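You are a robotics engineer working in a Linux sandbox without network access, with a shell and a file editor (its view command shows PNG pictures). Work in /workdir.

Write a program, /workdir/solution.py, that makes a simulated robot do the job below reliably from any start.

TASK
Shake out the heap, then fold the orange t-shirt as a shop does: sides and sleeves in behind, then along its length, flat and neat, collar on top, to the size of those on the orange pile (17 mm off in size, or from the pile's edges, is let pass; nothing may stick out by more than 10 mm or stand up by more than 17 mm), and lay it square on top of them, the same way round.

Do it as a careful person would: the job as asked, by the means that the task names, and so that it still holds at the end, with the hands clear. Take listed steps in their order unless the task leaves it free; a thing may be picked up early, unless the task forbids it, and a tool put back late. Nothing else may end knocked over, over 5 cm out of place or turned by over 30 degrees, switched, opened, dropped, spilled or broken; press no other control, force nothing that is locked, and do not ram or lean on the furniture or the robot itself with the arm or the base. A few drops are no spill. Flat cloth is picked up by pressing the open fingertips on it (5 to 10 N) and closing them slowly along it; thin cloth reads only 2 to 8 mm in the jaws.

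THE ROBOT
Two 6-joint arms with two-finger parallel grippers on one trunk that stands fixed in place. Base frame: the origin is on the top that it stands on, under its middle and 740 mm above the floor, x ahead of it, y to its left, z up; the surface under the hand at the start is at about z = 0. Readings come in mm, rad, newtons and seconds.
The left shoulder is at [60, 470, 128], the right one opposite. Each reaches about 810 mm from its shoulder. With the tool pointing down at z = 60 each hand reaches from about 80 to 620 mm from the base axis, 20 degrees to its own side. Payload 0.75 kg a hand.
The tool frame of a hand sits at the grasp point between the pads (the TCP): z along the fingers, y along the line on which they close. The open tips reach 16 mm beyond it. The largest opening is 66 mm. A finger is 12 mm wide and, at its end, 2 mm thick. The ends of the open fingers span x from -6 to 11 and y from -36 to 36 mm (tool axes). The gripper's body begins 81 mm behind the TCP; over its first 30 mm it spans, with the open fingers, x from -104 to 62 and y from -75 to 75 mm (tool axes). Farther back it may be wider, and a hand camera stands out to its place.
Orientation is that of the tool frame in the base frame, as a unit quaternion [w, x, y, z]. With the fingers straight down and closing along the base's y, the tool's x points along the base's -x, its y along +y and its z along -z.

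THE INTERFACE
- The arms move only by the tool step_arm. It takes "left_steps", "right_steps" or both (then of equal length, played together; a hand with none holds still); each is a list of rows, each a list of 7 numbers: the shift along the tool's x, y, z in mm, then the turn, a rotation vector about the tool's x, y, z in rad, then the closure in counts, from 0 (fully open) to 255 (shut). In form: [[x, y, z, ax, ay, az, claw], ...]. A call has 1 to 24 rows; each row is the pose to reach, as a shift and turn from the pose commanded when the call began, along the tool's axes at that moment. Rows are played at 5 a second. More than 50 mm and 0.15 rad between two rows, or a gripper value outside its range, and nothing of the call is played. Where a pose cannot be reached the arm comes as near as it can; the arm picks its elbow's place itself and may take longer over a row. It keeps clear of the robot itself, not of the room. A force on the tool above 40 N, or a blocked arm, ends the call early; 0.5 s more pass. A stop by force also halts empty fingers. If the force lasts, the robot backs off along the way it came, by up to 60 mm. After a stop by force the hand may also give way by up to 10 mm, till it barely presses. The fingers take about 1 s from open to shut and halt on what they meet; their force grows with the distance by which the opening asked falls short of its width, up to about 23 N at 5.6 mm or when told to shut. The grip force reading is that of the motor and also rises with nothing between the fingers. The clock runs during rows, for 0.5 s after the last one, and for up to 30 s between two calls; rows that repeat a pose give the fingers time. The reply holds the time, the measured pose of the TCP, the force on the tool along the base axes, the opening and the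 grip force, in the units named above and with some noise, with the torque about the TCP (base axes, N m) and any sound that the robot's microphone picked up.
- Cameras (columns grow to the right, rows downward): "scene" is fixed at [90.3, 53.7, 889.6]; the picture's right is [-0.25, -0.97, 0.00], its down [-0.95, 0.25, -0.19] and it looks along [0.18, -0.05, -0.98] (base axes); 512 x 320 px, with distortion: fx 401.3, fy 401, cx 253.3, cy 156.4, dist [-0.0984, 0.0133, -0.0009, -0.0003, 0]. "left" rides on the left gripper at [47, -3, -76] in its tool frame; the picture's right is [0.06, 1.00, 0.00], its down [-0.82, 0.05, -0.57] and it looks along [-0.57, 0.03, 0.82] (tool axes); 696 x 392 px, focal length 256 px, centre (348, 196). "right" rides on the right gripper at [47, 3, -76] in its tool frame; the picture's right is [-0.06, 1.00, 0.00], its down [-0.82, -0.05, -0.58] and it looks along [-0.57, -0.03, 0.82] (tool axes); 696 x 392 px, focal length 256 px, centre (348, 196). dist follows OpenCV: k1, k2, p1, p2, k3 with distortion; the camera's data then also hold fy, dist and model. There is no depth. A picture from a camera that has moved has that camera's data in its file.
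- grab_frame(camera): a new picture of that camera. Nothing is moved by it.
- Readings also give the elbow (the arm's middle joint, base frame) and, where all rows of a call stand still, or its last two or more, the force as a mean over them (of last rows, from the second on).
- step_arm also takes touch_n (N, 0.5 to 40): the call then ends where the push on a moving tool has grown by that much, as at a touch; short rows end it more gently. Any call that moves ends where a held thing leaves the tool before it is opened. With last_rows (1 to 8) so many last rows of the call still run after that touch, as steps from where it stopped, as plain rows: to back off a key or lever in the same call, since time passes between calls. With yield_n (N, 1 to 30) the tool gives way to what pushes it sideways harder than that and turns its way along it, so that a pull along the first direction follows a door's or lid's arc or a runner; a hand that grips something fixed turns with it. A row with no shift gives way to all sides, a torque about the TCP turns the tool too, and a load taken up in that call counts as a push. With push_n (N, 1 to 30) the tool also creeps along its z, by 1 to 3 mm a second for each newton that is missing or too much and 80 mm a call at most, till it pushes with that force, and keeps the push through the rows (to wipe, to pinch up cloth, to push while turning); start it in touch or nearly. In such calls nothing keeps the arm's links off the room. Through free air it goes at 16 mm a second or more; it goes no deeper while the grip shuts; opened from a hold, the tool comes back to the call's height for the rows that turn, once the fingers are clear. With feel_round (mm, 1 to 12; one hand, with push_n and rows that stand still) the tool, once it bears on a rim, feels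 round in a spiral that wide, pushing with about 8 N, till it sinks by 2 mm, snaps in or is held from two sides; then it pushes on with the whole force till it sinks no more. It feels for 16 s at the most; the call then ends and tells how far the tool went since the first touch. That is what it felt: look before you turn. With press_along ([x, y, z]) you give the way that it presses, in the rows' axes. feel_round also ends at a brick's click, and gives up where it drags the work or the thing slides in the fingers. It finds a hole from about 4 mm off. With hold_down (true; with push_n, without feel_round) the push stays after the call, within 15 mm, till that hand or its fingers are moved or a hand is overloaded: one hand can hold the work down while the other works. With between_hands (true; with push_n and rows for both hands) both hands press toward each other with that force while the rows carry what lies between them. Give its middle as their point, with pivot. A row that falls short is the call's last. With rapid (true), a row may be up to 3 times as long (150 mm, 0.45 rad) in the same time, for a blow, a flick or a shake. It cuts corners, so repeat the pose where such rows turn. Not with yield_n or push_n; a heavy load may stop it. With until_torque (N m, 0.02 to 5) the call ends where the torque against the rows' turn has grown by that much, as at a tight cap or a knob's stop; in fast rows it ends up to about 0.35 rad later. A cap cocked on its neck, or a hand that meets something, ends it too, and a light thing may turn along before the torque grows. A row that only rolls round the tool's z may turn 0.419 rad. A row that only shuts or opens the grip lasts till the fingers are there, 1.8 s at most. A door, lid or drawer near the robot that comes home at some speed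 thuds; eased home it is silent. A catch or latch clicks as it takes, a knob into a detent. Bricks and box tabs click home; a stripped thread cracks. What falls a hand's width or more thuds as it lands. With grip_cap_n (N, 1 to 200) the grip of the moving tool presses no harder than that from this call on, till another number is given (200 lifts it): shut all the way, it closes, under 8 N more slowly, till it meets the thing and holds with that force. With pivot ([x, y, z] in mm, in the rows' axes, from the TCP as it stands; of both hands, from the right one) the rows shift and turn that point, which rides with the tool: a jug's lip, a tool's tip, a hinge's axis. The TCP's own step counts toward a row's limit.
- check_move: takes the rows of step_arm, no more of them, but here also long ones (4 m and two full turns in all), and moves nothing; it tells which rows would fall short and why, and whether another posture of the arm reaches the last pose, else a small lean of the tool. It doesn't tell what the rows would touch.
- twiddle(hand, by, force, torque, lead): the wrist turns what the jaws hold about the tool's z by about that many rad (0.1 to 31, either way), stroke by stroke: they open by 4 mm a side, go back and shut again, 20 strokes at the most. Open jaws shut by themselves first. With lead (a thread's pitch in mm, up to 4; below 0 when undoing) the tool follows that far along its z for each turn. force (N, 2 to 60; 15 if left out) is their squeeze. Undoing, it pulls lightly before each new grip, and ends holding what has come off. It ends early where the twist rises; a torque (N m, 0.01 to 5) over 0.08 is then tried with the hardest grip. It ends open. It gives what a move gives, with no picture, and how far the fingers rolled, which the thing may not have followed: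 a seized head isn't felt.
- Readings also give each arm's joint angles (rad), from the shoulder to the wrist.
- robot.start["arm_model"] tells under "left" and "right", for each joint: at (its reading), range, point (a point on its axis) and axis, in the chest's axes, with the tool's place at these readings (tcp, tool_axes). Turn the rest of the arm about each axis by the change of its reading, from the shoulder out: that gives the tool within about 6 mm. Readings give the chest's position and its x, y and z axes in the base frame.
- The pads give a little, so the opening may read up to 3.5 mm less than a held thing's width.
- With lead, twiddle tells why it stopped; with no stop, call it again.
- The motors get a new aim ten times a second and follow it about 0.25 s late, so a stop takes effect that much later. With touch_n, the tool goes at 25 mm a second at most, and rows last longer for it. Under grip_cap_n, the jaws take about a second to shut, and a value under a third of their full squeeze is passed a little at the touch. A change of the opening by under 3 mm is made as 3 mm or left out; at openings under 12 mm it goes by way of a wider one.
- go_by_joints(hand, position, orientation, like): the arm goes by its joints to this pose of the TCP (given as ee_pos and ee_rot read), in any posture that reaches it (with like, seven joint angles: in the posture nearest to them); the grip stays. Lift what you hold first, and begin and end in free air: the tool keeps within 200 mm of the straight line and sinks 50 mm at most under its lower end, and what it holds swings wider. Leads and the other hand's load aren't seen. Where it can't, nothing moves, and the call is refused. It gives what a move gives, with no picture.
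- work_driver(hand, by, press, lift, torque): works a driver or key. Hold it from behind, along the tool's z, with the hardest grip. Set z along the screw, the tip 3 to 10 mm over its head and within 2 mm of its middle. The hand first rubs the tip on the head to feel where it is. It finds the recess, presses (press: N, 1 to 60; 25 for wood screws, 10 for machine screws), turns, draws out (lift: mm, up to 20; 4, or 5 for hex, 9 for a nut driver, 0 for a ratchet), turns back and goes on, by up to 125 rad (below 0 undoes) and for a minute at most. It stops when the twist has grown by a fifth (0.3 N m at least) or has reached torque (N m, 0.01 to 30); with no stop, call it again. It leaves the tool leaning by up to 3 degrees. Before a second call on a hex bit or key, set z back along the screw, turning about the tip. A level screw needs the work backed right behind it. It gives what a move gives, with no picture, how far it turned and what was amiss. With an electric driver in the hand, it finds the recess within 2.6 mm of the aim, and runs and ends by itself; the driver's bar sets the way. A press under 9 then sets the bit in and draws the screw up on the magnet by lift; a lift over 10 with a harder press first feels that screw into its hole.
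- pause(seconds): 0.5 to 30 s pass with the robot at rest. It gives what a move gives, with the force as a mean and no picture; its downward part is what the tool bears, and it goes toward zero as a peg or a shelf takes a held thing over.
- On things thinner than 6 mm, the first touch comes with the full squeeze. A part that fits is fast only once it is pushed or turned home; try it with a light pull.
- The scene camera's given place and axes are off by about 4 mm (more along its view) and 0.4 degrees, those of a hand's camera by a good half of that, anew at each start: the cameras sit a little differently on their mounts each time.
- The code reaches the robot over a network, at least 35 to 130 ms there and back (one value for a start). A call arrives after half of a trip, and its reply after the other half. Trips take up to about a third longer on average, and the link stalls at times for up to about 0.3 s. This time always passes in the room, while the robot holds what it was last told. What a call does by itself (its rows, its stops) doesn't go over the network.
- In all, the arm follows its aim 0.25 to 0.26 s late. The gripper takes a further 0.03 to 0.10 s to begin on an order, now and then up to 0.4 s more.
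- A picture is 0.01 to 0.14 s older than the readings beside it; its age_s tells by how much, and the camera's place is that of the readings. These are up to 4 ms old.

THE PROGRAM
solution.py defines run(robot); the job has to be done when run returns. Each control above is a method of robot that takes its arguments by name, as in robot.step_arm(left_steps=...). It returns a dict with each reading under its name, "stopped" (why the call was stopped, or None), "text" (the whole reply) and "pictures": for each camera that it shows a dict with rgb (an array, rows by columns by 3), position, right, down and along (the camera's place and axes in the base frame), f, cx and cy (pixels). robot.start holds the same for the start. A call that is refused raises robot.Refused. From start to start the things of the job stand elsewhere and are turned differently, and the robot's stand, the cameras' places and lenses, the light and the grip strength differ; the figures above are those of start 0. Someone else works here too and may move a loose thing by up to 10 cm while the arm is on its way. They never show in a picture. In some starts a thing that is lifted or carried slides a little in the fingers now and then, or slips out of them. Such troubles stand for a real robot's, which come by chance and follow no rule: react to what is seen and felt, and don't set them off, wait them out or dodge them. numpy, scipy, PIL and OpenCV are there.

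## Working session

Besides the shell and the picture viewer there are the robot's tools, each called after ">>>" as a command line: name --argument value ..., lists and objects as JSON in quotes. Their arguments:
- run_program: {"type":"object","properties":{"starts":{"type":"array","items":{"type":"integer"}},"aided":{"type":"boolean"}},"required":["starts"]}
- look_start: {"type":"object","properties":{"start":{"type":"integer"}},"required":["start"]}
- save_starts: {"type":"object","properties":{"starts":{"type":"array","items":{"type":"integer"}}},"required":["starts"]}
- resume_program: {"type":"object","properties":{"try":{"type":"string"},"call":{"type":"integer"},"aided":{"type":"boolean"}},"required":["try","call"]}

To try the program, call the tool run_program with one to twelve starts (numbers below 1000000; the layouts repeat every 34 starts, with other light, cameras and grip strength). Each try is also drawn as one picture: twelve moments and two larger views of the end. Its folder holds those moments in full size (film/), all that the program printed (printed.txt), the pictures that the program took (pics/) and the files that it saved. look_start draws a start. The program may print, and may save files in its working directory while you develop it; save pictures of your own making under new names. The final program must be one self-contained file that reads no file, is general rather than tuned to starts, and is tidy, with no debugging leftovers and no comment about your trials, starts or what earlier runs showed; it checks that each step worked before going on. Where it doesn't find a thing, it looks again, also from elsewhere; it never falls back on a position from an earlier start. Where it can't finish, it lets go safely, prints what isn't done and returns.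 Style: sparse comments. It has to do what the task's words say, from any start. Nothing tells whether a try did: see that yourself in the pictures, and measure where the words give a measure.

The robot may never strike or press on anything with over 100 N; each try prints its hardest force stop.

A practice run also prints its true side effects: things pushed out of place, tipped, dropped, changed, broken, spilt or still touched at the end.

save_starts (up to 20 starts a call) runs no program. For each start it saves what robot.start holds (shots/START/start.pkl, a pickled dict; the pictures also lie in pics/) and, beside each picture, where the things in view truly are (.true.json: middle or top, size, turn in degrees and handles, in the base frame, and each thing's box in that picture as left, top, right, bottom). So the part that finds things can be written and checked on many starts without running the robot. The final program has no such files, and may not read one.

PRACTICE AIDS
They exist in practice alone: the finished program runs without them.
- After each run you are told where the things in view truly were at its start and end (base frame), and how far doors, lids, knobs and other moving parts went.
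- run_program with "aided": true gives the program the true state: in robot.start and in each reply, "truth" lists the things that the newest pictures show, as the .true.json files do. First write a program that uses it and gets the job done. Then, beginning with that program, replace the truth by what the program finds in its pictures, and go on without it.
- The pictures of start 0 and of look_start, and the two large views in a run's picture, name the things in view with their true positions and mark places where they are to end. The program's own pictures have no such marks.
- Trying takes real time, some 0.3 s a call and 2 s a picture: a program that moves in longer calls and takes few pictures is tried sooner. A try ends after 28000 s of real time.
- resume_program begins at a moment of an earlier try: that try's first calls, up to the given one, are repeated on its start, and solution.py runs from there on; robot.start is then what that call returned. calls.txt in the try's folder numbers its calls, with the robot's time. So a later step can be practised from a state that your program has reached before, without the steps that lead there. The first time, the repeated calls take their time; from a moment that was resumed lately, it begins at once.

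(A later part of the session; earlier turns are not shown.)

```bash
cd /workdir && cat g/f_job.py
```

```text
def line_sites(hem, seam, u):
    return {"right": Site(hem, u, pitch=0.1, depth=17, width=50, skew=0.2, thick=2.25), "left": Site(seam, -u, pitch=0.1, width=50, skew=0.2)}


def flap_sites(hem, cuff, v):
    return {"right": Site(hem, -v, 1), "left": Site(cuff, -v, -1)}


def shoulder_sites(hands, points, u):
    """The grips at the far and the near shoulder, for the hands in that order."""
    return {h: Site(p, -u, SIDE[h], 0.4 if hands == HANDS else -0.3, width=VAR["width"], lean=0.12) for h, p in zip(hands, points)}


def corner_sites(F, far, width=WIDTH):
    """The grips at the two ends of the last fold: the left hand's, on the side `far`, at the fold; the right hand's at the side."""
    a, inset = VAR["angle"], VAR["corner"]
    inward = math.cos(a) * F.u + math.sin(a) * far * F.v
    return {"left": Site(F.at(0, far * (width / 2 - inset)), F.u, -far, 0.25, width=VAR["bite"], lean=0.3),
            "right": Site(F.at(inset, far * (inset - width / 2)) - inset / max(math.cos(a), math.sin(a)) * inward, inward, far, 0.45, width=VAR["bite"], lean=0.3)}


def carrying(sites, z, step, most):
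    """The ways to hold the hands, at height z, that have gripped at these sites."""
    return {h: leanings(xyz(s.edge + 20 * s.inward, z), edge_tool(angle_of(s.inward), s.facing, s.lean, s.pitch), step, most)
            for h, s in sites.items()}


def route(F, goal, via, lead, axle, n=60):
    """The frames of a shirt's fold on its way from F to the goal, while the point `axle` behind it runs along a Bezier curve."""
    start, end = F.moved(axle), goal.moved(axle)
    points = np.stack([P.origin for P in (start, start.moved(-np.minimum(norm(end.origin - start.origin) / 4, 50)),
                                          Frame((start.origin + end.origin) / 2 + via, 0), end.moved(lead), end)])
    t = np.linspace(0, 1, n + 1)[:, None]

    def bezier(P):
        k = np.arange(len(P))
        return np.tensordot([math.comb(k[-1], i) for i in k] * t**k * (1 - t) ** k[::-1], P, 1)

    return Frame(bezier(points), angle_of(bezier(np.diff(points, axis=0))) + math.pi / 2).moved(-axle)


def spaced(path):
    """The frames of a route, some 25 mm of the hand's way apart."""
    way = np.cumsum(norm(np.diff(path.origin, axis=0)))
    picks = np.searchsorted(way, np.linspace(0, way[-1], 2 + int(way[-1] / 25))[1:] - 1e-6) + 1
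    return [Frame(path.origin[k], path.yaw[k]) for k in picks]


class Job(Hands):
    """The steps of the task. Left and right are swapped if need be, so that the pile always lies to the left."""

    def overhead(self, h, point):
        """A picture from the hand's camera, held over a point with the fingers swung out of its view."""
        yaw, pitch, z = (a.ravel() for a in np.meshgrid(np.arange(-2.4, 1.3, 0.3), (-0.8, -0.6, -0.4), (380, 420, 460)))
        R, out = tool(yaw * SIDE[h], pitch), point - SHOULDER[h][:2]
        point = point - unit(out) * max(norm(out) - 500, 0)
        tips = np.column_stack([np.tile(point, (len(z), 1)), z]) - R @ EYE
        P = self.room.best({h: (tips, R, 40 * (pitch + 0.8) + 0.1 * (460 - z) + 4 * abs(yaw + 0.9))}, via=())[h].but(grip=OPEN)
        self.travel({h: P}, {h: P, "n": 2})
        return Picture(self.picture(h))

    def survey(self):
        self.park()
        pictures = [Picture(self.picture("scene"))]
        pile = spot_pile(pictures)
        for x, h in itertools.product((120, 330), HANDS):
            if not pile:
                pictures.append(self.overhead(h, vec(x, 230 * SIDE[h])))
                self.park()
                pile = spot_pile(pictures)
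        if seen(pile, "the pile").origin[1] < 0:
            self.mirror()
            pile = Frame(pile.origin * (1, -1), -pile.yaw)
        self.scene = Picture(self.picture("scene"))
        self.room.limit, self.room.wall = find_limit(self.scene) or find_limit(self.overhead("right", vec(420, -150))) or (560, True)
        self.find_pile(pile)
        log("room", self.room.limit, self.room.wall, "mirrored", self.flip[1] < 0)  # DEBUG

    def find_pile(self, guess):
        """Finds the pile from above with a hand's camera and, where it shows, in the scene camera's picture."""
        self.park()
        above = self.overhead("left", guess.origin)
        pile = seen(spot_pile([above]), "the pile")
        if self.room.pile:
            pile = fit_pile(above, Frame(pile.origin, guess.yaw + wrap(4 * (pile.yaw - guess.yaw)) / 4))[0]
        else:
            pile = toward_collar(above, fit_pile(above, pile)[0])
        self.room.pile, self.from_above = pile, (guess.origin, pile)
        self.park()
        fitted, share = fit_pile(Picture(self.picture("scene")), pile)
        if share > 0.5 and norm(fitted.origin - pile.origin) < 60:
            self.room.pile = fitted
        log("pile hand", pile.origin.round(), round(pile.yaw, 3), "scene", fitted.origin.round(), round(fitted.yaw, 3), round(share, 2))  # DEBUG

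    def cost(self, F, cloth, *pairs, weight=1.0):
        """How badly the frames F suit cloth at these (s, t) and these pairs of ways, given in their axes."""
        room, total = self.room, 0
        for s, t in cloth:
            P = F.at(s, t)
            total += 0.5 * (15 - room.free(P)).clip(0) + 0.5 * (12 - room.off_board(P)).clip(0)
            total += 6 * (1 - np.mean([self.scene.at(P + by, 0, "seen") for by in (30 * X, -30 * X, 30 * Y, -30 * Y)], 0))
        for pair in pairs:
            ways = {h: w.ways(3, 5) if isinstance(w, Site) else w for h, w in pair.items()}
            total += weight * room.strain(ways, F, via=()).min((-1, -2))
        return total

    def plan(self):
        """Chooses where the shirt is laid down after each of its three hangs."""
        def across(lean, *tips):
            return {h: leanings(vec(*tip), swung(tool(-SIDE[h] * math.pi / 2, 0.3), X, lean)) for h, tip in zip(HANDS, tips)}

        far_half = [HEM, CUFF, SEAM, COLLAR, ARMPIT, NAPE, (CUFF + SEAM) / 2, (SEAM + COLLAR) / 2, vec(280, 0)]
        line = line_sites(vec(91, 0), vec(91, 412), Y)
        hem = heading(0.34)
        self.shaken_at = self.room.place(lambda F: self.cost(
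            F, [(105, 20), (160, 90), (40, 90), (0, -10), (230, 160), (-176, 140)], across(0, (248, 230, 160), (248, -230, 160)),
            {"left": Site(vec(45, 90), hem, 1), "right": Site(vec(135, -165), hem, 1)}) + 0.15 * self.cost(F, [(-200, 250), (200, 250)]), vec(215, -150), 0.3)
        self.spread_at = self.room.place(lambda F: self.cost(
            F, far_half + [SEAM * (1, -1), COLLAR * (1, -1), (450, 91), (-30, 140), (60, -130), (330, -215), (420, -200)], line,
            {"right": Site(vec(136, 0), Y, 1)}) + 0.1 * (norm(F.at(0, -136) - SHOULDER["left"][:2]) - 750).clip(0)
            + 0.4 * (norm(F.at(480, 136) - SHOULDER["right"][:2]) - 700).clip(0), vec(270, -340), -0.1)
        self.folded_at = self.room.place(lambda F: self.cost(
            F, far_half + [(s, -92) for s in (-30, 100, 330, 415, 450)] + [(450, 75), (450, 0)], flap_sites(vec(154, 17), CUFF[::-1], X),
            across(0.4, (-92, 430, 12), (-92, -15, 12))) + self.cost(
            F, [], across(0.6, (245, 400, 350), (245, 15, 350)), line, weight=0.2) + self.third_costs(F, (190, 260)).min((0, 1)),
            vec(270, -350), 0.1)

    def third_costs(self, F, drags):
        """How badly a strip at F suits the third fold, by the order of the hands and by how far it is first drawn along."""
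        def held(sites, s, z):
            return {h: leanings(vec(site.edge[0], s, z), edge_tool(-math.pi / 2, site.facing, 0, site.pitch), 0.3, 0.9) for h, site in sites.items()}

        costs = []
        for hands in (HANDS, HANDS[::-1]):
            sites = shoulder_sites(hands, (vec(75, 423), vec(-75, 423)), Y)
            grips = self.cost(F, [], sites)
            costs.append([grips + 0.02 * drag + self.cost(F.moved(drag), [(190, t) for t in (-92, 0, 92)] + [(215, 0)], held(sites, -30, 20))
                          + self.cost(F.moved(drag), [], held(sites, 280, 200), weight=0.5) for drag in drags])
        return np.array(costs)

    def glance(self, z=4.0):
        """The map of cloth 2 z thick, from the scene camera."""
        return Map([Picture(self.picture("scene"))], z, z / 2 if z > 4 else 0, self.room.pile)

    def look(self, z=4.0, hands=HANDS):
        """The map and outline of the shirt; a hand's camera adds what the scene camera cannot show."""
        self.park(hands)
        view = self.glance(z)
        outline = view.outline(vec(280, -80), 480)
        for h in hands[::-1]:
            if outline is None:
                hidden = vec(330, 150 * SIDE[h])[None]
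            else:
                hidden = outline[~np.all([view.shows(outline + 9 * d) for d in (X, Y, -X, -Y)], 0)]
            if outline is None or (len(hidden) > 25 and len(hands) == 2):
                point = hidden[len(hidden) // 2]
                h = "left" if point[1] > 0 else "right"
                log("    hidden", point.round())  # DEBUG
                view.add(self.overhead(h, np.minimum(point, (self.room.limit - 110, 999))), point)
                outline = view.outline(vec(280, -80), 480)
        return view, seen(outline, "the shirt")

    def farthest_out(self, F, t, *stations, spare=35):
        """The hands' distance from the frame's axis, cut down to what their reach and the table's end allow."""
        end = min(self.room.limit + (-spare if self.room.wall else 25), 660)
        while t > 150 and any(F.at(s, t)[0] > end or norm(xyz(F.at(s, t), z) - SHOULDER[h]) > 790 for h, (s, z) in zip(HANDS, stations)):
            t -= 5
        return t

    def shake_out(self, view, ends):
        """Lifts the shirt by these two ends, shakes it and lays it down with what hung lowest toward the robot."""
        ends, sites = sorted(ends, key=lambda p: 0.2 * p[0] - p[1]), {}
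        for h, p, q in zip(HANDS, ends, ends[::-1]):
            middle = corner(view, p)
            inward = unit(unit(middle - p) + unit(q - p))
            sites[h] = Site(middle - 18 * inward, inward, pitch=0.3, depth=18, skew=0.7)
        self.grab(view, sites, 70)
        F, apart = self.shaken_at, max(norm(self.span()) + 10, 190)

        def pair(centre, z):
            return {h: self.aim(h, xyz(centre + SIDE[h] * apart / 2 * F.u, z), tool(F.yaw - 1.5 * SIDE[h], 0.6)) for h in HANDS}

        middle, top = np.mean(ends, 0), F.at(34, 103)
        forward = np.clip(200 - middle[0], 0, 150) * X
        self.move({h: self.aim(h, self.cmd[h].tip + xyz(forward, 60), self.cmd[h].R) for h in HANDS},
                  pair((middle + forward + top) / 2, 260), pair(top, 410))
        apart = self.stretch(460)
        self.shake((0, 0, -70), (0, 0, 0), (0, 0, -70))
        self.move(*[pair(F.at(0, t), z) for t, z in ((-15, 350), (-5, 315), (136, 216), (248, 160), (240, 90))])
        self.holding.clear()
        self.move({h: self.cmd[h].but(grip=OPEN, by=xyz(3 * SIDE[h] * F.u, 3)) for h in HANDS})
        self.rise(HANDS)

    def take_hem(self, view, corners, inward):
        corners = sorted(corners, key=lambda p: 0.6 * p[0] - p[1])
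        across = unit(corners[0] - corners[1])
        self.grab(view, {h: Site(seen(view.rim(p - 22 * SIDE[h] * across + 30 * inward, -inward, 70), "a corner of the hem"),
                                 inward, np.sign(across @ left_of(inward))) for h, p in zip(HANDS, corners)}, 40)

    def open_up(self):
        """Shakes the shirt out, by other ends each time, until its hem lies free; then spreads it out by that."""
        shaken = False
        for _ in range(8):
            view, outline = self.look(4 if shaken else 8)
            tag("dropped" if shaken else "heap")  # DEBUG
            hem = shaken and find_hem(view, outline)
            if hem:
                self.take_hem(view, *hem)
                return self.spread()
            lowest = outline[self.shaken_at.of(outline)[1].argmin()]
            self.shake_out(view, (lowest, outline[norm(outline - lowest).argmax()]) if shaken else farthest_ends(outline))
            shaken = True
        raise Failed("the shirt's hem does not come to lie free")

    def spread(self):
        """Shakes the shirt, held by its hem, and lays it out with the collar toward the pile."""
        F, span = self.spread_at, -self.span()[:2]
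        apart, end = min(norm(span) + VAR["hem"], 264 + VAR["hem"]), self.room.limit - (45 if self.room.wall else -20)

        def hang(far, z, yaw, lean=0.3):
            # Where the left hand cannot follow, the hem turns round the right one.
            far = np.minimum(far, (end, 999))
            for yaw in yaw - np.arange(0, 1.2, 0.05):
                near = far - apart * heading(yaw)
                if norm(xyz(near, z) - SHOULDER["left"]) < 765 and self.room.free(near) > 20:
                    break
            return {h: self.aim(h, xyz(p, z), edge_tool(yaw + math.pi / 2, 1, lean, 0.3)) for h, p in zip(HANDS, (near, far))}

        start = max(s for s in range(300, 521, 10) if s == 300 or norm(xyz(np.minimum(F.at(s, 136), (end, 999)), 455) - SHOULDER["right"]) < 775)
        top = F.at(start - 130, 136)
        self.move(hang((self.tip("right")[:2] + top) / 2, 260, (angle_of(span) + F.yaw - 0.2) / 2), hang(top, 505, F.yaw - 0.2, 0.5))
        self.shake(*[xyz(k * 45 * F.u, -10) for k in (-1, 1, -1, 1)], *[(0, 0, z) for z in (0, -80, 0, -80)])
        self.move(hang(F.at(start, 136), 465, F.yaw, 0.5),
                  *[hang(F.at(start * (1 - k**0.85), 136), 450 - 436 * k, F.yaw, 0.5 - 0.3 * k) for k in np.linspace(0.1, 1, 7)])
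        self.release({"left": -F.v, "right": -F.u}, 26)

    def flat_shirt(self, guess):
        """Looks at the shirt laid out. Gives its map, outline, frame, the collar's far point and how well the far half fits."""
        view, outline = self.look()
        F, fit = fit_shirt(view, guess)
        tag("flat")  # DEBUG
        log("fit", round(fit, 2), F.origin.round(), round(F.yaw, 2), "area", round(cv2.contourArea(outline.astype(np.float32)) / 1000))  # DEBUG
        if fit < 0.55:
            raise Failed("the shirt does not lie spread out")
        return view, outline, F, collar_point(outline, F, 52), fit

    def fold_line(self, view, outline, F, collar):
        """The ends of the line of the first fold, at the hem and on the shoulder."""
        side, out = seen(view.edge(F.at(90, 100), F.v, 65, 110), "the shirt's side")
        hem = seen(view.rim(side - 58 * out, -left_of(out), 160), "the hem")
        shoulder = outline[F.of(outline)[1] > F.of(collar)[1] + 15]
        return hem, shoulder[np.argmin(abs(norm(shoulder - collar) - VAR["seam"]))]

    def turn_over(self, view, hem, seam):
        """Lifts the shirt by the line of the first fold and lays it on its other face, the side and sleeve on top."""
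        self.grab(view, line_sites(hem, seam, unit(seam - hem)), 40)
        F, apart = self.folded_at, norm(self.span()) + VAR["line"]

        def line(t, z, lean):
            return {h: self.aim(h, xyz(F.at(15 + apart * (h == "left"), t), z), swung(tool(F.yaw - SIDE[h] * math.pi / 2, 0.3), F.v, lean)) for h in HANDS}
< truncated lines 263-269 >
...NDS})
        self.release({h: SIDE[h] * F.u for h in HANDS}, 34)
        log("apart", round(apart))  # DEBUG

    def first_fold(self):
        """Turns the shirt over until it lies flat and face down with its near side folded in."""
        view, outline, F, collar, fit = self.flat_shirt(self.spread_at)
        face_up = neckline(view, collar, F) > 0.02
        log("neckline", round(neckline(view, collar, F), 4))  # DEBUG
        for _ in range(4):
            hem, seam = self.fold_line(view, outline, F, collar)
            log("line", np.round([F.of(p) for p in (hem, seam, collar)]).tolist(), "length", round(norm(hem - seam)))  # DEBUG
            self.turn_over(view, hem, seam)
            view, outline, F, collar, fit = self.flat_shirt(self.folded_at)
            # The sleeve folded in may hide the neckline, so what showed before the turn counts as well.
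            face_up = not face_up or neckline(view, collar, F) > 0.04
            log("neckline", round(neckline(view, collar, F), 4))  # DEBUG
            if not face_up and fit > 0.72 and norm(hem - seam) > 385:
                return view, outline
        raise Failed("the shirt does not come to lie flat and face down")

    def second_fold(self, view, outline):
        """Folds the far side and sleeve in. Gives a frame on the middle line of the strip."""
        near, out = seen(view.edge(self.folded_at.at(205, -30), -self.folded_at.v, 160, 130), "the first fold")
        F = Frame(near, angle_of(-out))
        cuff = outline[np.argmax(F.of(outline)[1])]
        hem = seen(view.edge(F.at(-100, 190), -F.u, 30, 170), "the hem")
        side = seen(view.edge(hem[0] + 60 * F.u, F.v, 45, 130), "the shirt's side")
        cuff = seen(view.rim(cuff - VAR["cuff"] * F.u - 60 * F.v, F.v, 80), "the cuff")
        sites = flap_sites(meet(hem, side) + 17 * F.u, cuff - 2 * F.v, F.v)
        log("hem corner", np.round(F.of(sites["right"].edge)), "cuff", np.round(F.of(cuff)))  # DEBUG
        grips, starts, ends = self.grab(view, sites, 25), {}, {}
        for h, flat, taken_up, down in (("right", 242, 26, 0), ("left", 328 - 0.78 * VAR["cuff"], *VAR["sleeve"])):
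            # Cloth that lies in a pleat is drawn out first.
            (edge, depth), t = grips[h], F.of(sites[h].edge)[1]
            pleat = max(flat - t, 0)
            starts[h] = edge + (pleat - depth) * F.v
            ends[h] = edge - (2 * (t - WIDTH) + pleat - taken_up) * F.v - down * F.u

        def arc(h, a):
            z = 16 + 10 * a / math.pi + VAR["loft"] * (norm(ends[h] - starts[h]) / 2 - 10) * math.sin(a)
            tip = xyz(starts[h] + (ends[h] - starts[h]) * (1 - math.cos(a)) / 2, z)
            tip[0] = min(tip[0], self.room.limit - 45 if self.room.wall else 999)
            return self.aim(h, tip, edge_tool(F.yaw + math.pi, -SIDE[h], 0.15 - VAR["flip"] * a / math.pi, 0.1))

        self.move(*[{h: arc(h, a) for h in HANDS} for a in np.linspace(0.06, 0.93, 8) * math.pi])
        self.settle({"right": xyz(ends["right"], 12), "left": xyz(ends["left"], 22)})
        snap(self, "flap")  # DEBUG
        self.release({h: -F.v for h in HANDS}, 32, 30)
        return Frame(F.at(0, WIDTH / 2), F.yaw)

    def measure(self, F, half, z, lengths):
        """Looks at the folded shirt round F. Gives its map, a frame in the middle of the end away from the collar, and its length."""
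        view, outline = self.look(z)
        tag("strip" if half > 100 else "stack")  # DEBUG
        far, near = (seen(view.edge(F.origin, k * F.v, half, 150), "a side of the shirt") for k in (1, -1))
        middle = (far[0] + near[0]) / 2, unit(far[1] - near[1])
        end = seen(view.edge(middle[0], -left_of(middle[1]), 60, 300), "the end of the shirt")
        F = Frame(meet(end, middle), angle_of(middle[1]))
        (s, t), width = F.of(outline), (far[0] - near[0]) @ F.v
        log("size", round(s.max()), round(width), "stray", round(t.max() - width / 2), round(-t.min() - width / 2), F.origin.round(), round(F.yaw, 2))  # DEBUG
        if not lengths[0] < s.max() < lengths[1] or not 160 < width < 208 or abs(t).max() > width / 2 + 25:
            raise Failed("the shirt is not folded neatly")
        return view, F, s.max()

    def corners(self, view, F, s, way, inset):
        """The points, `inset` from the far and the near side, of the end that lies the given way from `s`."""
        sides = (seen(view.edge(F.at(s, 0), k * F.v, 25, 150), "a side of the shirt")[0] - k * inset * F.v for k in (1, -1))
        return [seen(view.rim(p, way * F.u, 110), "a corner of the shirt") for p in sides]

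    def third_fold(self, F):
        """Draws the strip along by its shoulders and folds them over onto the hem. Gives a frame in the middle, u toward the collar."""
        view, F, length = self.measure(F, 150, 7, (400, 465))
        drags = np.arange(130, 311, 20)
        costs = self.third_costs(Frame(F.origin[None], vec(F.yaw)), drags)[..., 0]
        order, k = np.unravel_index(costs.argmin(), costs.shape)
        log("order", order, "drag", drags[k], "cost", round(costs.min()))  # DEBUG
        sites = shoulder_sites(HANDS[::1 - 2 * order], self.corners(view, F, length - 65, 1, VAR["inset"]), F.u)
        held = {h: F.of(edge - depth * F.u - self.offset[h]) for h, (edge, depth) in self.grab(view, sites).items()}
        grip = np.mean([s for s, _ in held.values()])
        log("held", np.round(list(held.values())).tolist())  # DEBUG

        def shoulders(G, s, z, over=0.0, lean=0.2):
            return {h: self.aim(h, xyz(G.at(s + (m - grip) * (1 - 2 * over), t + VAR["apart"] * np.sign(t)) + self.offset[h], z),
                                edge_tool(G.yaw - math.pi / 2, sites[h].facing, lean, sites[h].pitch)) for h, (m, t) in held.items()}

        ahead = grip - 110 + drags[k]
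        self.move(shoulders(F, max(ahead - 70, grip - 30), 120), shoulders(F, ahead, 200))
        G = follow(view, self.glance(7), *(F.moved(s, 0, math.pi) for s in (0, drags[k]))).moved(0, 0, -math.pi)
        tag("dragged")  # DEBUG
        log("moved", np.round(F.of(G.origin)), round(G.yaw - F.yaw, 3))  # DEBUG
        fold = length - LENGTH - VAR["roll"]
        flap = grip - fold - 41
        self.move(shoulders(G, fold + 60, 190, lean=0.1), *[
            shoulders(G, fold - flap * math.sin(a) ** VAR["arc"], 28 + (flap - 10) * math.cos(a) ** VAR["arc"], math.sin(a), -VAR["tuck"] * math.sin(a))
            for a in (0, 0.35, 0.65, 0.9, 1.15, 1.4)])
        self.settle({h: P.tip for h, P in shoulders(G, fold - flap, 20, 1).items()})
        snap(self, "folded")  # DEBUG
        self.release({h: -G.u for h in HANDS}, VAR["open"], 36)
        return G.moved(fold - LENGTH / 2, 0, math.pi)

    def place(self, length):
        """The frame of a folded shirt that lies square on the pile."""
        return Frame(self.room.pile.at(0, 5 - length / 2), self.room.pile.yaw - math.pi / 2)

    def last_stop(self, home, far):
        """The frame nearest to `home` to which the right hand can go along; best on the line by which the left hand tows alone."""
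        d, slant = (a.ravel() for a in np.meshgrid(np.arange(0, 170, 10.0), (0.66, 0.33, 0)))
        stops = home.moved(d * np.cos(slant), -far * d * np.sin(slant))
        tips, R, _ = stops.ways(carrying(corner_sites(Frame((0, 0), 0), far), PILE_TOP + 22, 0.1, 0.9)["right"])
        k = np.argmin(d * (1.66 - slant) + 4 * short_of(self.room.margin("right", tips, R).max(-1), 6))
        log("last stop", d[k], slant[k])  # DEBUG
        return Frame(stops.origin[k], home.yaw)

    def plan_tow(self, F, goal, far):
        """The frames by which the shirt is towed: a curve, then a straight run."""
        room, offsets = self.room, np.arange(-225, 226, 75)
        run, lead, axle, *via = (a.ravel() for a in np.meshgrid((70, 130, 200), (30, 80, 140), AXLE * vec(1, 0.75, 0.5), offsets, offsets))
        via = np.column_stack(via)
        path = route(F, goal.moved(run), via, lead, axle, 20)
        turn, step = wrap(np.diff(path.yaw, axis=0)), norm(np.diff(path.at(0, 0) + axle[:, None] * path.u, axis=0))
        left = run + np.cumsum(step[::-1], 0)[::-1]
        cost = 0.02 * left[0] + (abs(turn) * (8 + 50 * np.exp(-left / 155)) + 300 * turn**2 / (step + 40 * abs(turn))).sum(0)
        # A curve that is tighter than the shirt can follow leaves its tail off the line.
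        tail = F.at(AXLE, 0)
        for hand in route(F, goal.moved(run), via, lead, axle).origin:
            tail = hand + AXLE * heading(angle_of(tail - hand))
        lag = LENGTH * abs(wrap(angle_of(tail - path.origin[-1]) - angle_of(goal.u))) * np.exp(-run / AXLE)
        cost += 1.5 * lag
        sides = np.array([path.at(s, t) for s in (0, 200) for t in (-95, 95)])
        askew = (room.off_board(sides[2:]) < 0).mean(0) * abs(wrap(path.yaw - goal.yaw))
        cost += 1.5 * (-room.free(sides, 75)).clip(0).max((0, 1)) + VAR["askew"] * askew.max(0)
        roll = wrap(angle_of(-far * path.v) - angle_of(path.at(0, 70 * far) - SHOULDER["left"][:2]))
        cost += 300 * (abs(roll).max(0) - 2.6).clip(0)
        hands = carrying(corner_sites(Frame((0, 0), 0), far), VAR["high"], 0.4, 0.8)
        strain = room.strain(hands, Frame(path.origin[2::2], path.yaw[2::2]), ()).min((-1, -2))
        k = np.argmin(cost + 0.7 * strain.max(0) + 0.7 * strain.mean(0))
        log("tow run", run[k], "lead", lead[k], "via", via[k], "axle", axle[k], "lag", round(lag[k]), "cost", round(cost[k]), "strain", round(strain.max(0)[k]))  # DEBUG
        JOB.append((F, goal, run[k], via[k], lead[k], axle[k]))  # DEBUG
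        return spaced(route(F, goal.moved(run[k]), via[k], lead[k], axle[k])) + [goal.moved(s) for s in np.linspace(run[k], 0, 1 + run[k] // 25)[1:]]

    def sight(self, h, pose):
        """Holds an empty hand in this pose over the pile; gives by how much its camera sees the pile shifted."""
        pile = self.room.pile
        self.hover({h: pose.but(grip=counts(44))}, 4)
        shift = fit_pile(Picture(self.picture(h)), pile, pose.tip[:2])[0].at(*pile.of(pose.tip[:2])) - pose.tip[:2]
        log("    sight", h, pose.tip.round(), shift.round())  # DEBUG
        self.rise([h])
        return shift

    def tow(self, F):
        """Takes the folded shirt by the two ends of its fold and draws it up onto the pile from the collar's end."""
        room = self.room
        self.find_pile(room.pile)
        room.top, home = PILE_TOP + 25, self.place(LENGTH)
        far = 1 if home.v[1] > 0 else -1
        stop = self.last_stop(home, far)
        shift = self.sight("left", room.best({"left": carrying(corner_sites(home, far), PILE_TOP + 20, 0.1, 0.9)["left"]}, via=())["left"])
        view, F, length = self.measure(F, 60, 12, (195, 260))
        home, stop = (G.moved((LENGTH - length) / 2) for G in (home, stop))
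        frames = self.plan_tow(F, stop, far)
        sides = [F.of(seen(view.edge(F.at(45, 0), k * F.v, 20, 150), "a side of the shirt")[0])[1] for k in (1, -1)]
        sites = corner_sites(F.moved(0, np.mean(sides)), far, sides[0] - sides[1])
        for site in sites.values():
            site.edge = seen(view.rim(site.edge + 25 * site.inward, -site.inward, 60), "a corner of the shirt")
        held = {h: (*F.of(edge + depth * sites[h].inward - self.offset[h]), spin("ZY", -F.yaw, 0) @ self.cmd[h].R)
                for h, (edge, depth) in self.grab(view, sites, 25).items()}
        log("held", np.round([held[h][:2] for h in HANDS]).tolist(), "sides", np.round(sides))  # DEBUG

        def poses(G, z, there=1.0, hands=HANDS):
            return {h: self.aim(h, xyz(G.at(s, t + VAR["taut"] * np.sign(t)) + self.offset[h] + there * (shift - self.offset["left"]), z),
                                spin("ZY", G.yaw, 0) @ R) for h, (s, t, R) in held.items() if h in hands}

        gone = np.cumsum([0] + [norm(a.origin - b.origin) for a, b in zip([F] + frames, frames)])
        to_go = gone[-1] - gone
        heights = np.minimum(45 + VAR["climb"] * gone, PILE_TOP + 30 + 0.3 * to_go + 0.0015 * to_go**2).clip(0, VAR["high"])
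        legs = [poses(G, z, k / len(frames)) for k, (G, z) in enumerate(zip([F] + frames, heights))]
        for part in (legs[:-9], legs[-9:-4]):  # DEBUG
            if part:  # DEBUG
                self.move(*part)  # DEBUG
                snap(self, "towing")  # DEBUG
        legs = legs[-4:]  # DEBUG
        self.move(*legs)
        self.laid = True
        self.settle({h: P.tip for h, P in poses(stop, PILE_TOP + VAR["land"]).items()}, 3)
        snap(self, "landed", *HANDS)  # DEBUG
        self.release({"right": -spin("ZY", home.yaw - F.yaw, 0)[:2, :2] @ sites["right"].inward}, VAR["free"], 30)
        if norm(stop.origin - home.origin) > 1:
            self.move({**poses(home, PILE_TOP + 28, hands=["left"]), "n": 2 + int(norm(stop.origin - home.origin) / 20)})
            self.settle({"left": poses(home, PILE_TOP + VAR["land"])["left"].tip}, 3)
            snap(self, "alone", "left")  # DEBUG
        self.release({"left": -home.u}, VAR["free"], 30)

    def inspect(self):
        """Looks at the pile from above. Gives how far anything stands out over each of its four edges."""
        self.park()
        snap(self, "laid")  # DEBUG
        point, pile = self.from_above
        outline = seen(Map([self.overhead("left", point)], PILE_TOP + 12).outline(pile.origin, 380), "the pile")
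        over = [((outline - pile.at(0, 5)) @ d).max() - size / 2 for d, size in zip((pile.u, pile.v, -pile.u, -pile.v), (*FOLDED[::-1],) * 2)]
        log("over", np.round(over))  # DEBUG
        self.park()
        snap(self, "end")  # DEBUG
        return over

    def put_down(self):
        """Lowers whatever the hands hold, lets go of it and clears them away."""
        hands, self.holding = [h for h in self.holding if self.opening(h) >= 1.2], set()
        low = {h: self.aim(h, xyz(self.cmd[h].tip, min(self.cmd[h].tip[2], 95)), self.cmd[h].R) for h in hands}
        if low:
            self.go(self.room.apart(low))
        self.go({**{h: self.cmd[h].but(grip=OPEN) for h in HANDS}, "n": 3})
        self.rise(HANDS)
        with contextlib.suppress(Failed):
            self.park()


def run(robot):
    job = Job(robot)
    begin(robot, job)  # DEBUG
    try:
        job.survey()
        job.plan()
    except Failed as trouble:
        print(f"Nothing is done: {trouble}.")
        return
    for _ in range(VAR["rounds"]):
        try:
            job.open_up()
            strip = job.second_fold(*job.first_fold())
            job.tow(job.third_fold(strip))
            job.inspect()
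            return
        except TimeoutError:  # DEBUG
            return  # DEBUG
        except (Failed, robot.Refused) as trouble:
            print(f"Trouble: {trouble}.")
            log("TROUBLE", trouble)  # DEBUG
            job.put_down()
            if job.laid:
                break
    print("Not done: the shirt does not lie neatly folded on the pile.")
```

```bash
cd /workdir && sed -n 258,272p g/f_job.py && cat g/e_hands.py g/d_plan.py
```

```text
        self.grab(view, line_sites(hem, seam, unit(seam - hem)), 40)
        F, apart = self.folded_at, norm(self.span()) + VAR["line"]

        def line(t, z, lean):
            return {h: self.aim(h, xyz(F.at(15 + apart * (h == "left"), t), z), swung(tool(F.yaw - SIDE[h] * math.pi / 2, 0.3), F.v, lean)) for h in HANDS}

        far = self.farthest_out(F, 320, (400, 340), (0, 340))
        self.move(line(100, 385, 0.1))
        self.shake((0, 0, -70), (0, 0, 0), (0, 0, -70))
        self.move(line(far, 385, 0.5))
        self.move(*[line(far - (far + 77) * k**0.85, 350 - 324 * k, 0.5) for k in (0, *np.linspace(0, 1, 13))], rapid=True)
        self.settle({h: xyz(self.cmd[h].tip[:2] - 15 * F.v, 9) for h in HANDS})
        self.release({h: SIDE[h] * F.u for h in HANDS}, 34)
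        log("apart", round(apart))  # DEBUG



def seen(found, what):
    if found is None:
        raise Failed(f"{what} is not to be seen")
    return found


class Hands(Arms):
    """Takes hold of cloth, carries it and lets it go."""

    def __init__(self, robot):
        super().__init__(robot)
        self.room, self.holding, self.laid = Room(), set(), False
        self.aim = self.room.aim
        # Where each hand's readings put a point, less where the scene camera puts it.
        self.offset = {h: vec(0, 0) for h in HANDS}

    def move(self, *legs, **options):
        """Plays the legs; where an arm falls short, it goes on with those that follow."""
        legs = [self.room.apart(leg) for leg in legs]

        def distance(leg):
            return max(norm(self.tip(h) - leg[h].tip) for h in HANDS if h in leg)

        for attempt in range(3):
            arrived = self.go(*legs, **options)
            if any(self.opening(h) < 1.2 for h in self.holding):
                raise Failed("the shirt slipped out of a hand")
            if arrived or distance(legs[-1]) < 15:
                return
            if attempt and self.now["stopped"]:
                break
            legs = legs[np.argmin([distance(leg) for leg in legs]) + 1:] or legs[-1:]
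        if distance(legs[-1]) > 30:
            raise Failed("an arm did not get where it should")

    def travel(self, poses, *then):
        """Goes through free air, each hand swinging round its shoulder and rolling the way that its wrist can."""
        n = 2 + int(max(norm(P.tip - self.cmd[h].tip) for h, P in poses.items()) / 90)
        legs = [{} for _ in range(n - 1)]
        for h, P in poses.items():
            ends = []
            for Q in (self.cmd[h], P):
                out = (Q.tip - SHOULDER[h])[:2]
                yaw = angle_of(out) + wrap(math.atan2(-Q.R[1, 0] - Q.R[0, 1], Q.R[1, 1] - Q.R[0, 0]) - angle_of(out))
                ends.append((vec(angle_of(out), norm(out), yaw), Pose(Q.tip, spin("ZY", -yaw, 0) @ Q.R, Q.grip)))
            (a, A), (b, B) = ends
            for k, leg in enumerate(legs, 1):
                (bearing, radius, yaw), M = a + (b - a) * k / n, A.toward(B, k / n)
                z = max(M.tip[2], min(190, 100 + 50 * min(k, n - k))) if n > 4 else M.tip[2]
                leg[h] = self.room.clear(h, Pose(xyz(SHOULDER[h][:2] + radius * heading(bearing), z), spin("ZY", yaw, 0) @ M.R, P.grip))
        self.move(*legs, poses, *then)

    def park(self, hands=HANDS):
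        poses = {h: Pose((300, 530 * SIDE[h], 250), tool(-0.9 * SIDE[h]), OPEN) for h in hands}
        poses = {h: P for h, P in poses.items() if norm(self.cmd[h].tip - P.tip) > 5}
        if poses:
            self.travel(poses)

    def settle(self, tips, tries=1):
        """Brings the fingertips as they are read to these places."""
        for attempt in range(tries):
            if attempt and all(norm((p - self.tip(h))[:2]) < 4 for h, p in tips.items()):
                break
            poses = {h: self.aim(h, self.cmd[h].tip + np.clip(p - self.tip(h), -30, 30), self.cmd[h].R) for h, p in tips.items()}
            self.go({**self.room.apart(poses), "n": 2})

    def hover(self, poses, height=24):
        legs = [{h: P.but(by=(0, 0, z)) for h, P in poses.items()} for z in (height + 20, height)]
        if any(norm(self.cmd[h].tip - P.tip) > 90 for h, P in poses.items()):
            self.travel({h: self.aim(h, P.tip + (0, 0, 110), P.R, P.grip) for h, P in poses.items()}, *legs)
        else:
            self.move(*legs)
        # A press leaves the arm's aim at an unknown height, so take it anew from the readings.
        for h in poses:
            self.cmd[h] = self.cmd[h].but(by=(0, 0, self.tip(h)[2] - 3 - self.cmd[h].tip[2]))

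    def locate(self, h, view, site, first):
        """Where the hand's own camera puts the site's edge point."""
        close = Map([Picture(self.picture(h))], view.z, view.half)
        if first:
            self.offset[h] = shift_between(view, close, site.edge, self.offset[h] / 2)
        edge, n = site.edge + self.offset[h], site.inward
        rim = close.edge(edge + 22 * n, -n, 8, 60)
        log("    align", h, np.round(self.offset[h]), "rim", rim and round((rim[0] - edge) @ n, 1))  # DEBUG
        return rim[0] if rim and abs((rim[0] - edge) @ n) < (6 if first else 30) else edge

    def press_and_shut(self, poses, force):
        """Presses the open fingertips down at these poses and shuts them slowly along what they rest on."""
        options, above = {"push_n": force}, {}
        for h, P in poses.items():
            up = P.R[:, 2] / P.R[2, 2]
            if len(poses) == 1:
                up, options["press_along"] = vec(0, 0, 1), -self.cmd[h].R[2]
            above[h] = P.but(by=13 * up + xyz(np.clip(self.cmd[h].tip - self.tip(h), -6, 6), 0))
        legs = [{**above, "n": 2}, {**above, "n": 6}]
        for k in range(1, 10):
            t = min(k / 7, 1)
            legs.append({h: P.but(by=t * vec(0, 0, -33 * (1 - P.grip / SHUT) * abs(P.R[2, 1])) + 0.8 * (-1) ** k * P.R[:, 0],
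                                  grip=P.grip + t * (SHUT - P.grip)) for h, P in above.items()})
        if not self.go(*legs, **options):
            self.go({**{h: self.cmd[h].but(grip=SHUT, by=(0, 0, -6)) for h in poses}, "n": 2})

    def grab(self, view, sites, lift=30):
        """Grips at the sites and lifts. Gives, by hand, the edge point beside the tips and how far inside it they shut."""
        todo, grips = dict(sites), {}
        for attempt in range(3):
            poses = {h: P.but(grip=counts(todo[h].width)) for h, P in self.room.best({h: s.ways() for h, s in todo.items()}).items()}
            self.hover({h: P.but(by=xyz(self.offset[h], 0)) for h, P in poses.items()})
            edges = {h: self.locate(h, view, s, attempt == 0) if view else s.edge + self.offset[h] for h, s in todo.items()}
            self.press_and_shut({h: P.but(by=xyz(edges[h] - todo[h].edge, 0)) for h, P in poses.items()}, 5 + attempt)
            for h, s in todo.items():
                depth = (self.tip(h)[:2] - edges[h]) @ s.inward
                grips[h] = self.tip(h)[:2] - depth * s.inward, depth
            self.go({h: within_reach(h, Pose(xyz(self.cmd[h].tip, s.z + lift), self.cmd[h].R)) for h, s in todo.items()})
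            for h in todo:  # DEBUG
                self.picture(h)  # DEBUG
                log("GRIP", h, "op", self.opening(h), "in", round(grips[h][1]), "side", round((grips[h][0] - edges[h]) @ left_of(todo[h].inward)))  # DEBUG
            self.holding |= {h for h, s in todo.items() if self.opening(h) >= (s.thick if attempt < 2 else 1.2)}
            todo = {h: s for h, s in todo.items() if h not in self.holding}
            if not todo:
                return grips
            for h, s in todo.items():
                s.width, s.depth, s.lean = min(s.width + 6, 64), s.depth + (12 if self.opening(h) >= 1.2 else 4), (0.3, 0.0, 0.0)[attempt]
            partly = [h for h in todo if self.opening(h) >= 1.2]
            if partly:
                self.move({h: self.cmd[h].but(by=(0, 0, 14 - lift)) for h in partly})
                self.release({h: -todo[h].inward for h in partly})
        raise Failed("the fingers did not get the cloth")

    def release(self, outward, width=32, back=32):
        """Opens the jaws, the lower finger staying where it is, and draws them out level."""
        self.holding -= set(outward)
        opened = {h: self.cmd[h].but(grip=counts(width), by=xyz(3 * d, 0) + 0.4 * width * self.cmd[h].R[2, 1] * self.cmd[h].R[:, 1])
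                  for h, d in outward.items()}
        clear = {}
        for h, P in opened.items():
            tip = P.tip + xyz(back * outward[h], 10)
            if self.room.off_board(tip[:2]) < 22:
                tip[2] = max(tip[2], np.interp(self.room.off_board(tip[:2]), (0, 22), (72, 35)))
            clear[h] = self.aim(h, tip, P.R, P.grip)
        self.go({**opened, "n": 2}, self.room.apart({**clear, "n": 3}))
        self.rise(outward)

    def rise(self, hands):
        up = {}
        for h in hands:
            P = self.cmd[h]
            out = (P.tip - SHOULDER[h])[:2]
            up[h] = self.aim(h, P.tip + xyz(unit(out) * np.interp(norm(out), (120, 170, 700, 770), (50, 0, 0, -60)), 90), P.R, P.grip)
        self.go(self.room.apart(up))

    def shake(self, *shifts):
        top = {h: self.cmd[h] for h in HANDS}
        self.move(*[{h: P.but(by=by) for h, P in top.items()} for by in (*shifts, (0, 0, 0), (0, 0, 0))], rapid=True)

    def span(self):
        return (self.tip("left") - self.tip("right")) * (1, 1, 0)

    def stretch(self, limit):
        """Draws the hands apart until they stay behind their aim as the cloth pulls; gives their distance."""
        apart, least = norm((self.cmd["left"].tip - self.cmd["right"].tip)[:2]), None
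        while apart < limit - 1:
            step = min(50, limit - apart)
            self.move({h: self.cmd[h].but(by=SIDE[h] * step / 2 * unit(self.span())) for h in HANDS})
            apart += step
            behind = apart - norm(self.span())
            log("    stretch", round(apart), round(behind))  # DEBUG
            least = min(behind, 18 if least is None else least)
            if behind > least + 20:
                return norm(self.span())
        return apart


def wrist_and_elbow(h, tip, R):
    """Where wrist and elbow are for a pose, and its margin to the arm's limits, roughly in mm."""
    w = tip - 216 * R[..., 2] - SHOULDER[h]
    d, r = norm(w), norm(w[..., :2])
    c = d.clip(50, 605)
    up = np.arctan2(w[..., 2], r) + np.arccos((306**2 + c * c - 300**2) / (2 * 306 * c))
    out, z = w * (1, 1, 0) / (r[..., None] + 1e-9), vec(0, 0, 1)
    elbow = 306 * (np.cos(up)[..., None] * out + np.sin(up)[..., None] * z)
    fore = (w * (c / d)[..., None] - elbow) / 300
    side = np.cross(z, out)
    along, across, over = ((a[..., None] * R).sum(-2) for a in (fore, side, np.cross(fore, side)))
    q2, q4 = math.pi / 2 - up - 0.196, np.arctan2(across[..., 2], -over[..., 2])
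    q5, q6 = np.arccos(along[..., 2].clip(-1, 1)), np.arctan2(-along[..., 1], -along[..., 0])
    slack = np.min([602 - d, d - 196, r - 45, 300 * (1.21 - q2), 200 * (2.16 - q5), 200 * (q5 - 0.25),
                    200 * (2.6 - abs(q4)), 200 * (2.9 - abs(q6)), elbow[..., 0] + 125, 125 - SIDE[h] * elbow[..., 1]], 0)
    return w + SHOULDER[h], elbow + SHOULDER[h], slack


def body(tip, R):
    return tip[..., None, :] + BALLS @ np.swapaxes(R, -1, -2)


def gap(a, b):
    """The room between two grippers, each given as (tips, axes)."""
    return (norm(body(*a)[..., None, :] - body(*b)[..., None, :, :]) - RADII[:, None] - RADII).min((-1, -2))


def short_of(margin, wanted=20):
    return (wanted - margin).clip(0) + 3 * (-margin).clip(0)


def leanings(tip, R, step=0.4, most=1.2, dislike=25):
    """Ways to be at a place, as (tips, axes, costs): R itself and R leant to any side."""
    w = patch(vec(0, 0), most, step).reshape(-1, 2)
    w = np.pad(w[norm(w) < most + 0.05], ((0, 0), (0, 1)))
    return np.broadcast_to(tip, w.shape), Rotation.from_rotvec(w).as_matrix() @ R, dislike * norm(w)


def within_reach(h, P):
    if wrist_and_elbow(h, P.tip, P.R)[2] > 3:
        return P
    tips, R, cost = leanings(P.tip, P.R, 0.05)
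    return Pose(P.tip, R[np.argmin(cost + 5 * short_of(wrist_and_elbow(h, tips, R)[2], 4))], P.grip)


class Site:
    """A place to grip, by a point of the cloth's edge and the way inward from it.

    With `facing` (+1 or -1) the outer finger goes under the edge; without, both fingers pinch `depth` inside it.
    A grip that reads less than `thick` has missed some layers."""

    def __init__(self, edge, inward, facing=0, pitch=0.0, depth=15, width=44, lean=0.15, z=0.0, skew=0.24, thick=1.2):
        self.edge, self.inward, self.facing, self.z = np.array(edge, float), inward, facing, z
        self.pitch, self.depth, self.width, self.lean, self.skew, self.thick = pitch, depth, width, lean, skew, thick

    def ways(self, skews=5, pitches=17):
        skew, pitch = (a.ravel() for a in np.meshgrid(np.linspace(-self.skew, self.skew, skews), np.linspace(-0.8, 0.8, pitches)))
        yaw, cost = angle_of(self.inward) + skew, 7 * abs(skew) / self.skew + 12 * abs(pitch - self.pitch)
        if not self.facing:
            return np.tile(xyz(self.edge + self.depth * self.inward, self.z), (len(yaw), 1)), tool(yaw, pitch), cost
        R = edge_tool(yaw, self.facing, self.lean, pitch)
        return xyz(self.edge - 9 * self.inward, self.z) + self.facing * self.width / 2 * R[..., 1], R, cost


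class Room:
    """What the hands and the shirt have to keep clear of."""

    def __init__(self):
        self.limit, self.wall, self.pile, self.top = 480.0, True, None, PILE_TOP

    def free(self, P, foot=100):
        """How far table points lie from the table's ends and from the robot's feet."""
        back = np.maximum(P[..., 0] + 40, 25 - self.off_board(P))
        return np.min([self.limit - P[..., 0], back, norm(P) - 48, *(norm(P - s[:2]) - foot for s in SHOULDER.values())], 0)

    def off_board(self, P):
        return -depth_in(P, self.pile.origin, self.pile.yaw, BOARD)

    def surface(self, P):
        """The height at which cloth lies that hangs down from the pile."""
        return PILE_TOP * np.clip(1 + depth_in(P, self.pile.origin, self.pile.yaw, FOLDED + 30) / 80, 0, 1)

    def margin(self, h, tip, R):
        wrist, elbow, slack = wrist_and_elbow(h, tip, R)
        arm = wrist[..., None, :] + (elbow - wrist)[..., None, :] * vec(0.2, 0.33, 0.6)[:, None]
        C = np.concatenate([body(tip, R), arm], -2)
        flat, z = C[..., :2], C[..., 2]
        up = unit(MAST_TOP)
        far = [z + 12, norm(C - (C @ up)[..., None] * up) - 22, np.hypot((norm(flat) - 45).clip(0), (z - 50).clip(0)),
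               *(np.hypot((norm(flat - s[:2]) - 68).clip(0), (z - 190).clip(0)) for s in SHOULDER.values())]
        if self.wall:
            far.append(self.limit - 5 - C[..., 0])
        if self.pile:
            beside = -depth_in(flat, self.pile.origin, self.pile.yaw, FOLDED)
            far.append(np.hypot(beside.clip(0), (z - self.top).clip(0)) + 6)
        foot = np.maximum(np.minimum(norm(tip[..., :2] - SHOULDER[h][:2]) - 112, norm(tip[..., :2]) - 55), tip[..., 2] - 90)
        before_mast = np.maximum(wrist[..., 0] + 20, SIDE[h] * tip[..., 1])
        return np.min([slack, foot, before_mast, (np.min(far, 0) - np.append(RADII, (70, 70, 36))).min(-1)], 0)

    def strain(self, ways, F=None, via=((0, 0, 40),)):
        """How badly each choice among the hands' ways suits, come to by `via`; F holds the frames they are given in."""
        costs = []
        for h, way in ways.items():
            tips, R, cost = F.ways(way) if F else way
            costs.append(cost + short_of(np.min([self.margin(h, tips + by, R) for by in ((0, 0, 0), *via)], 0)))
        if len(ways) == 1:
            return costs[0][..., None]
        a, b = ways.values()
        return costs[0][..., :, None] + costs[1][..., None, :] + short_of(gap((a[0][:, None], a[1][:, None]), b[:2]), 14)

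    def best(self, ways, **options):
        strain = self.strain(ways, **options)
        picks = np.unravel_index(strain.argmin(), strain.shape)
        log("    strain", round(strain.min()))  # DEBUG
        return {h: Pose(w[0][k], w[1][k]) for (h, w), k in zip(ways.items(), picks)}

    def aim(self, h, tip, R, grip=SHUT):
        """The pose with the fingertips at `tip`, leaning from R no more than reach and room demand."""
        tips, R, cost = leanings(tip, R, 0.1)
        return Pose(tip, R[np.argmin(cost + short_of(self.margin(h, tips, R)))], grip)

    def clear(self, h, P):
        """The pose, shifted and leant as little as keeps the arm clear."""
        by = np.array(list(itertools.product(range(-120, 121, 40), range(-120, 121, 40), (0, 60))))
        tips, R, cost = leanings(P.tip, P.R, 0.2, 0.8)
        cost = cost + 0.2 * norm(by)[:, None] + short_of(self.margin(h, tips + by[:, None], np.broadcast_to(R, (len(by), *R.shape))))
        i, j = np.unravel_index(cost.argmin(), cost.shape)
        return Pose(P.tip + by[i], R[j], P.grip)

    def apart(self, leg):
        """The leg, with the two grippers leant away from each other if they would meet."""
        if not all(h in leg for h in HANDS) or gap(*((leg[h].tip, leg[h].R) for h in HANDS)) > 5:
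            return leg
        poses = self.best({h: leanings(leg[h].tip, leg[h].R, 0.15, 0.6) for h in HANDS}, via=())
        return {**leg, **{h: P.but(grip=leg[h].grip) for h, P in poses.items()}}

    def place(self, cost, centre, yaw):
        """The frame round the preferred one that has the least cost."""
        best = vec(0, 0, 0)
        for span, n in (((200, 200, 0.6), (9, 9, 7)), ((36, 36, 0.14), (5, 5, 5))):
            x = best + np.stack(np.meshgrid(*map(np.linspace, np.negative(span), span, n)), -1).reshape(-1, 3)
            total = cost(Frame(centre + x[:, :2], yaw + x[:, 2])) + 0.08 * norm(x[:, :2]) + 30 * abs(x[:, 2])
            best = x[total.argmin()]
        log("    place", np.round(centre + best[:2]), round(yaw + best[2], 2), "cost", round(total.min()))  # DEBUG
        return Frame(centre + best[:2], yaw + best[2])
```

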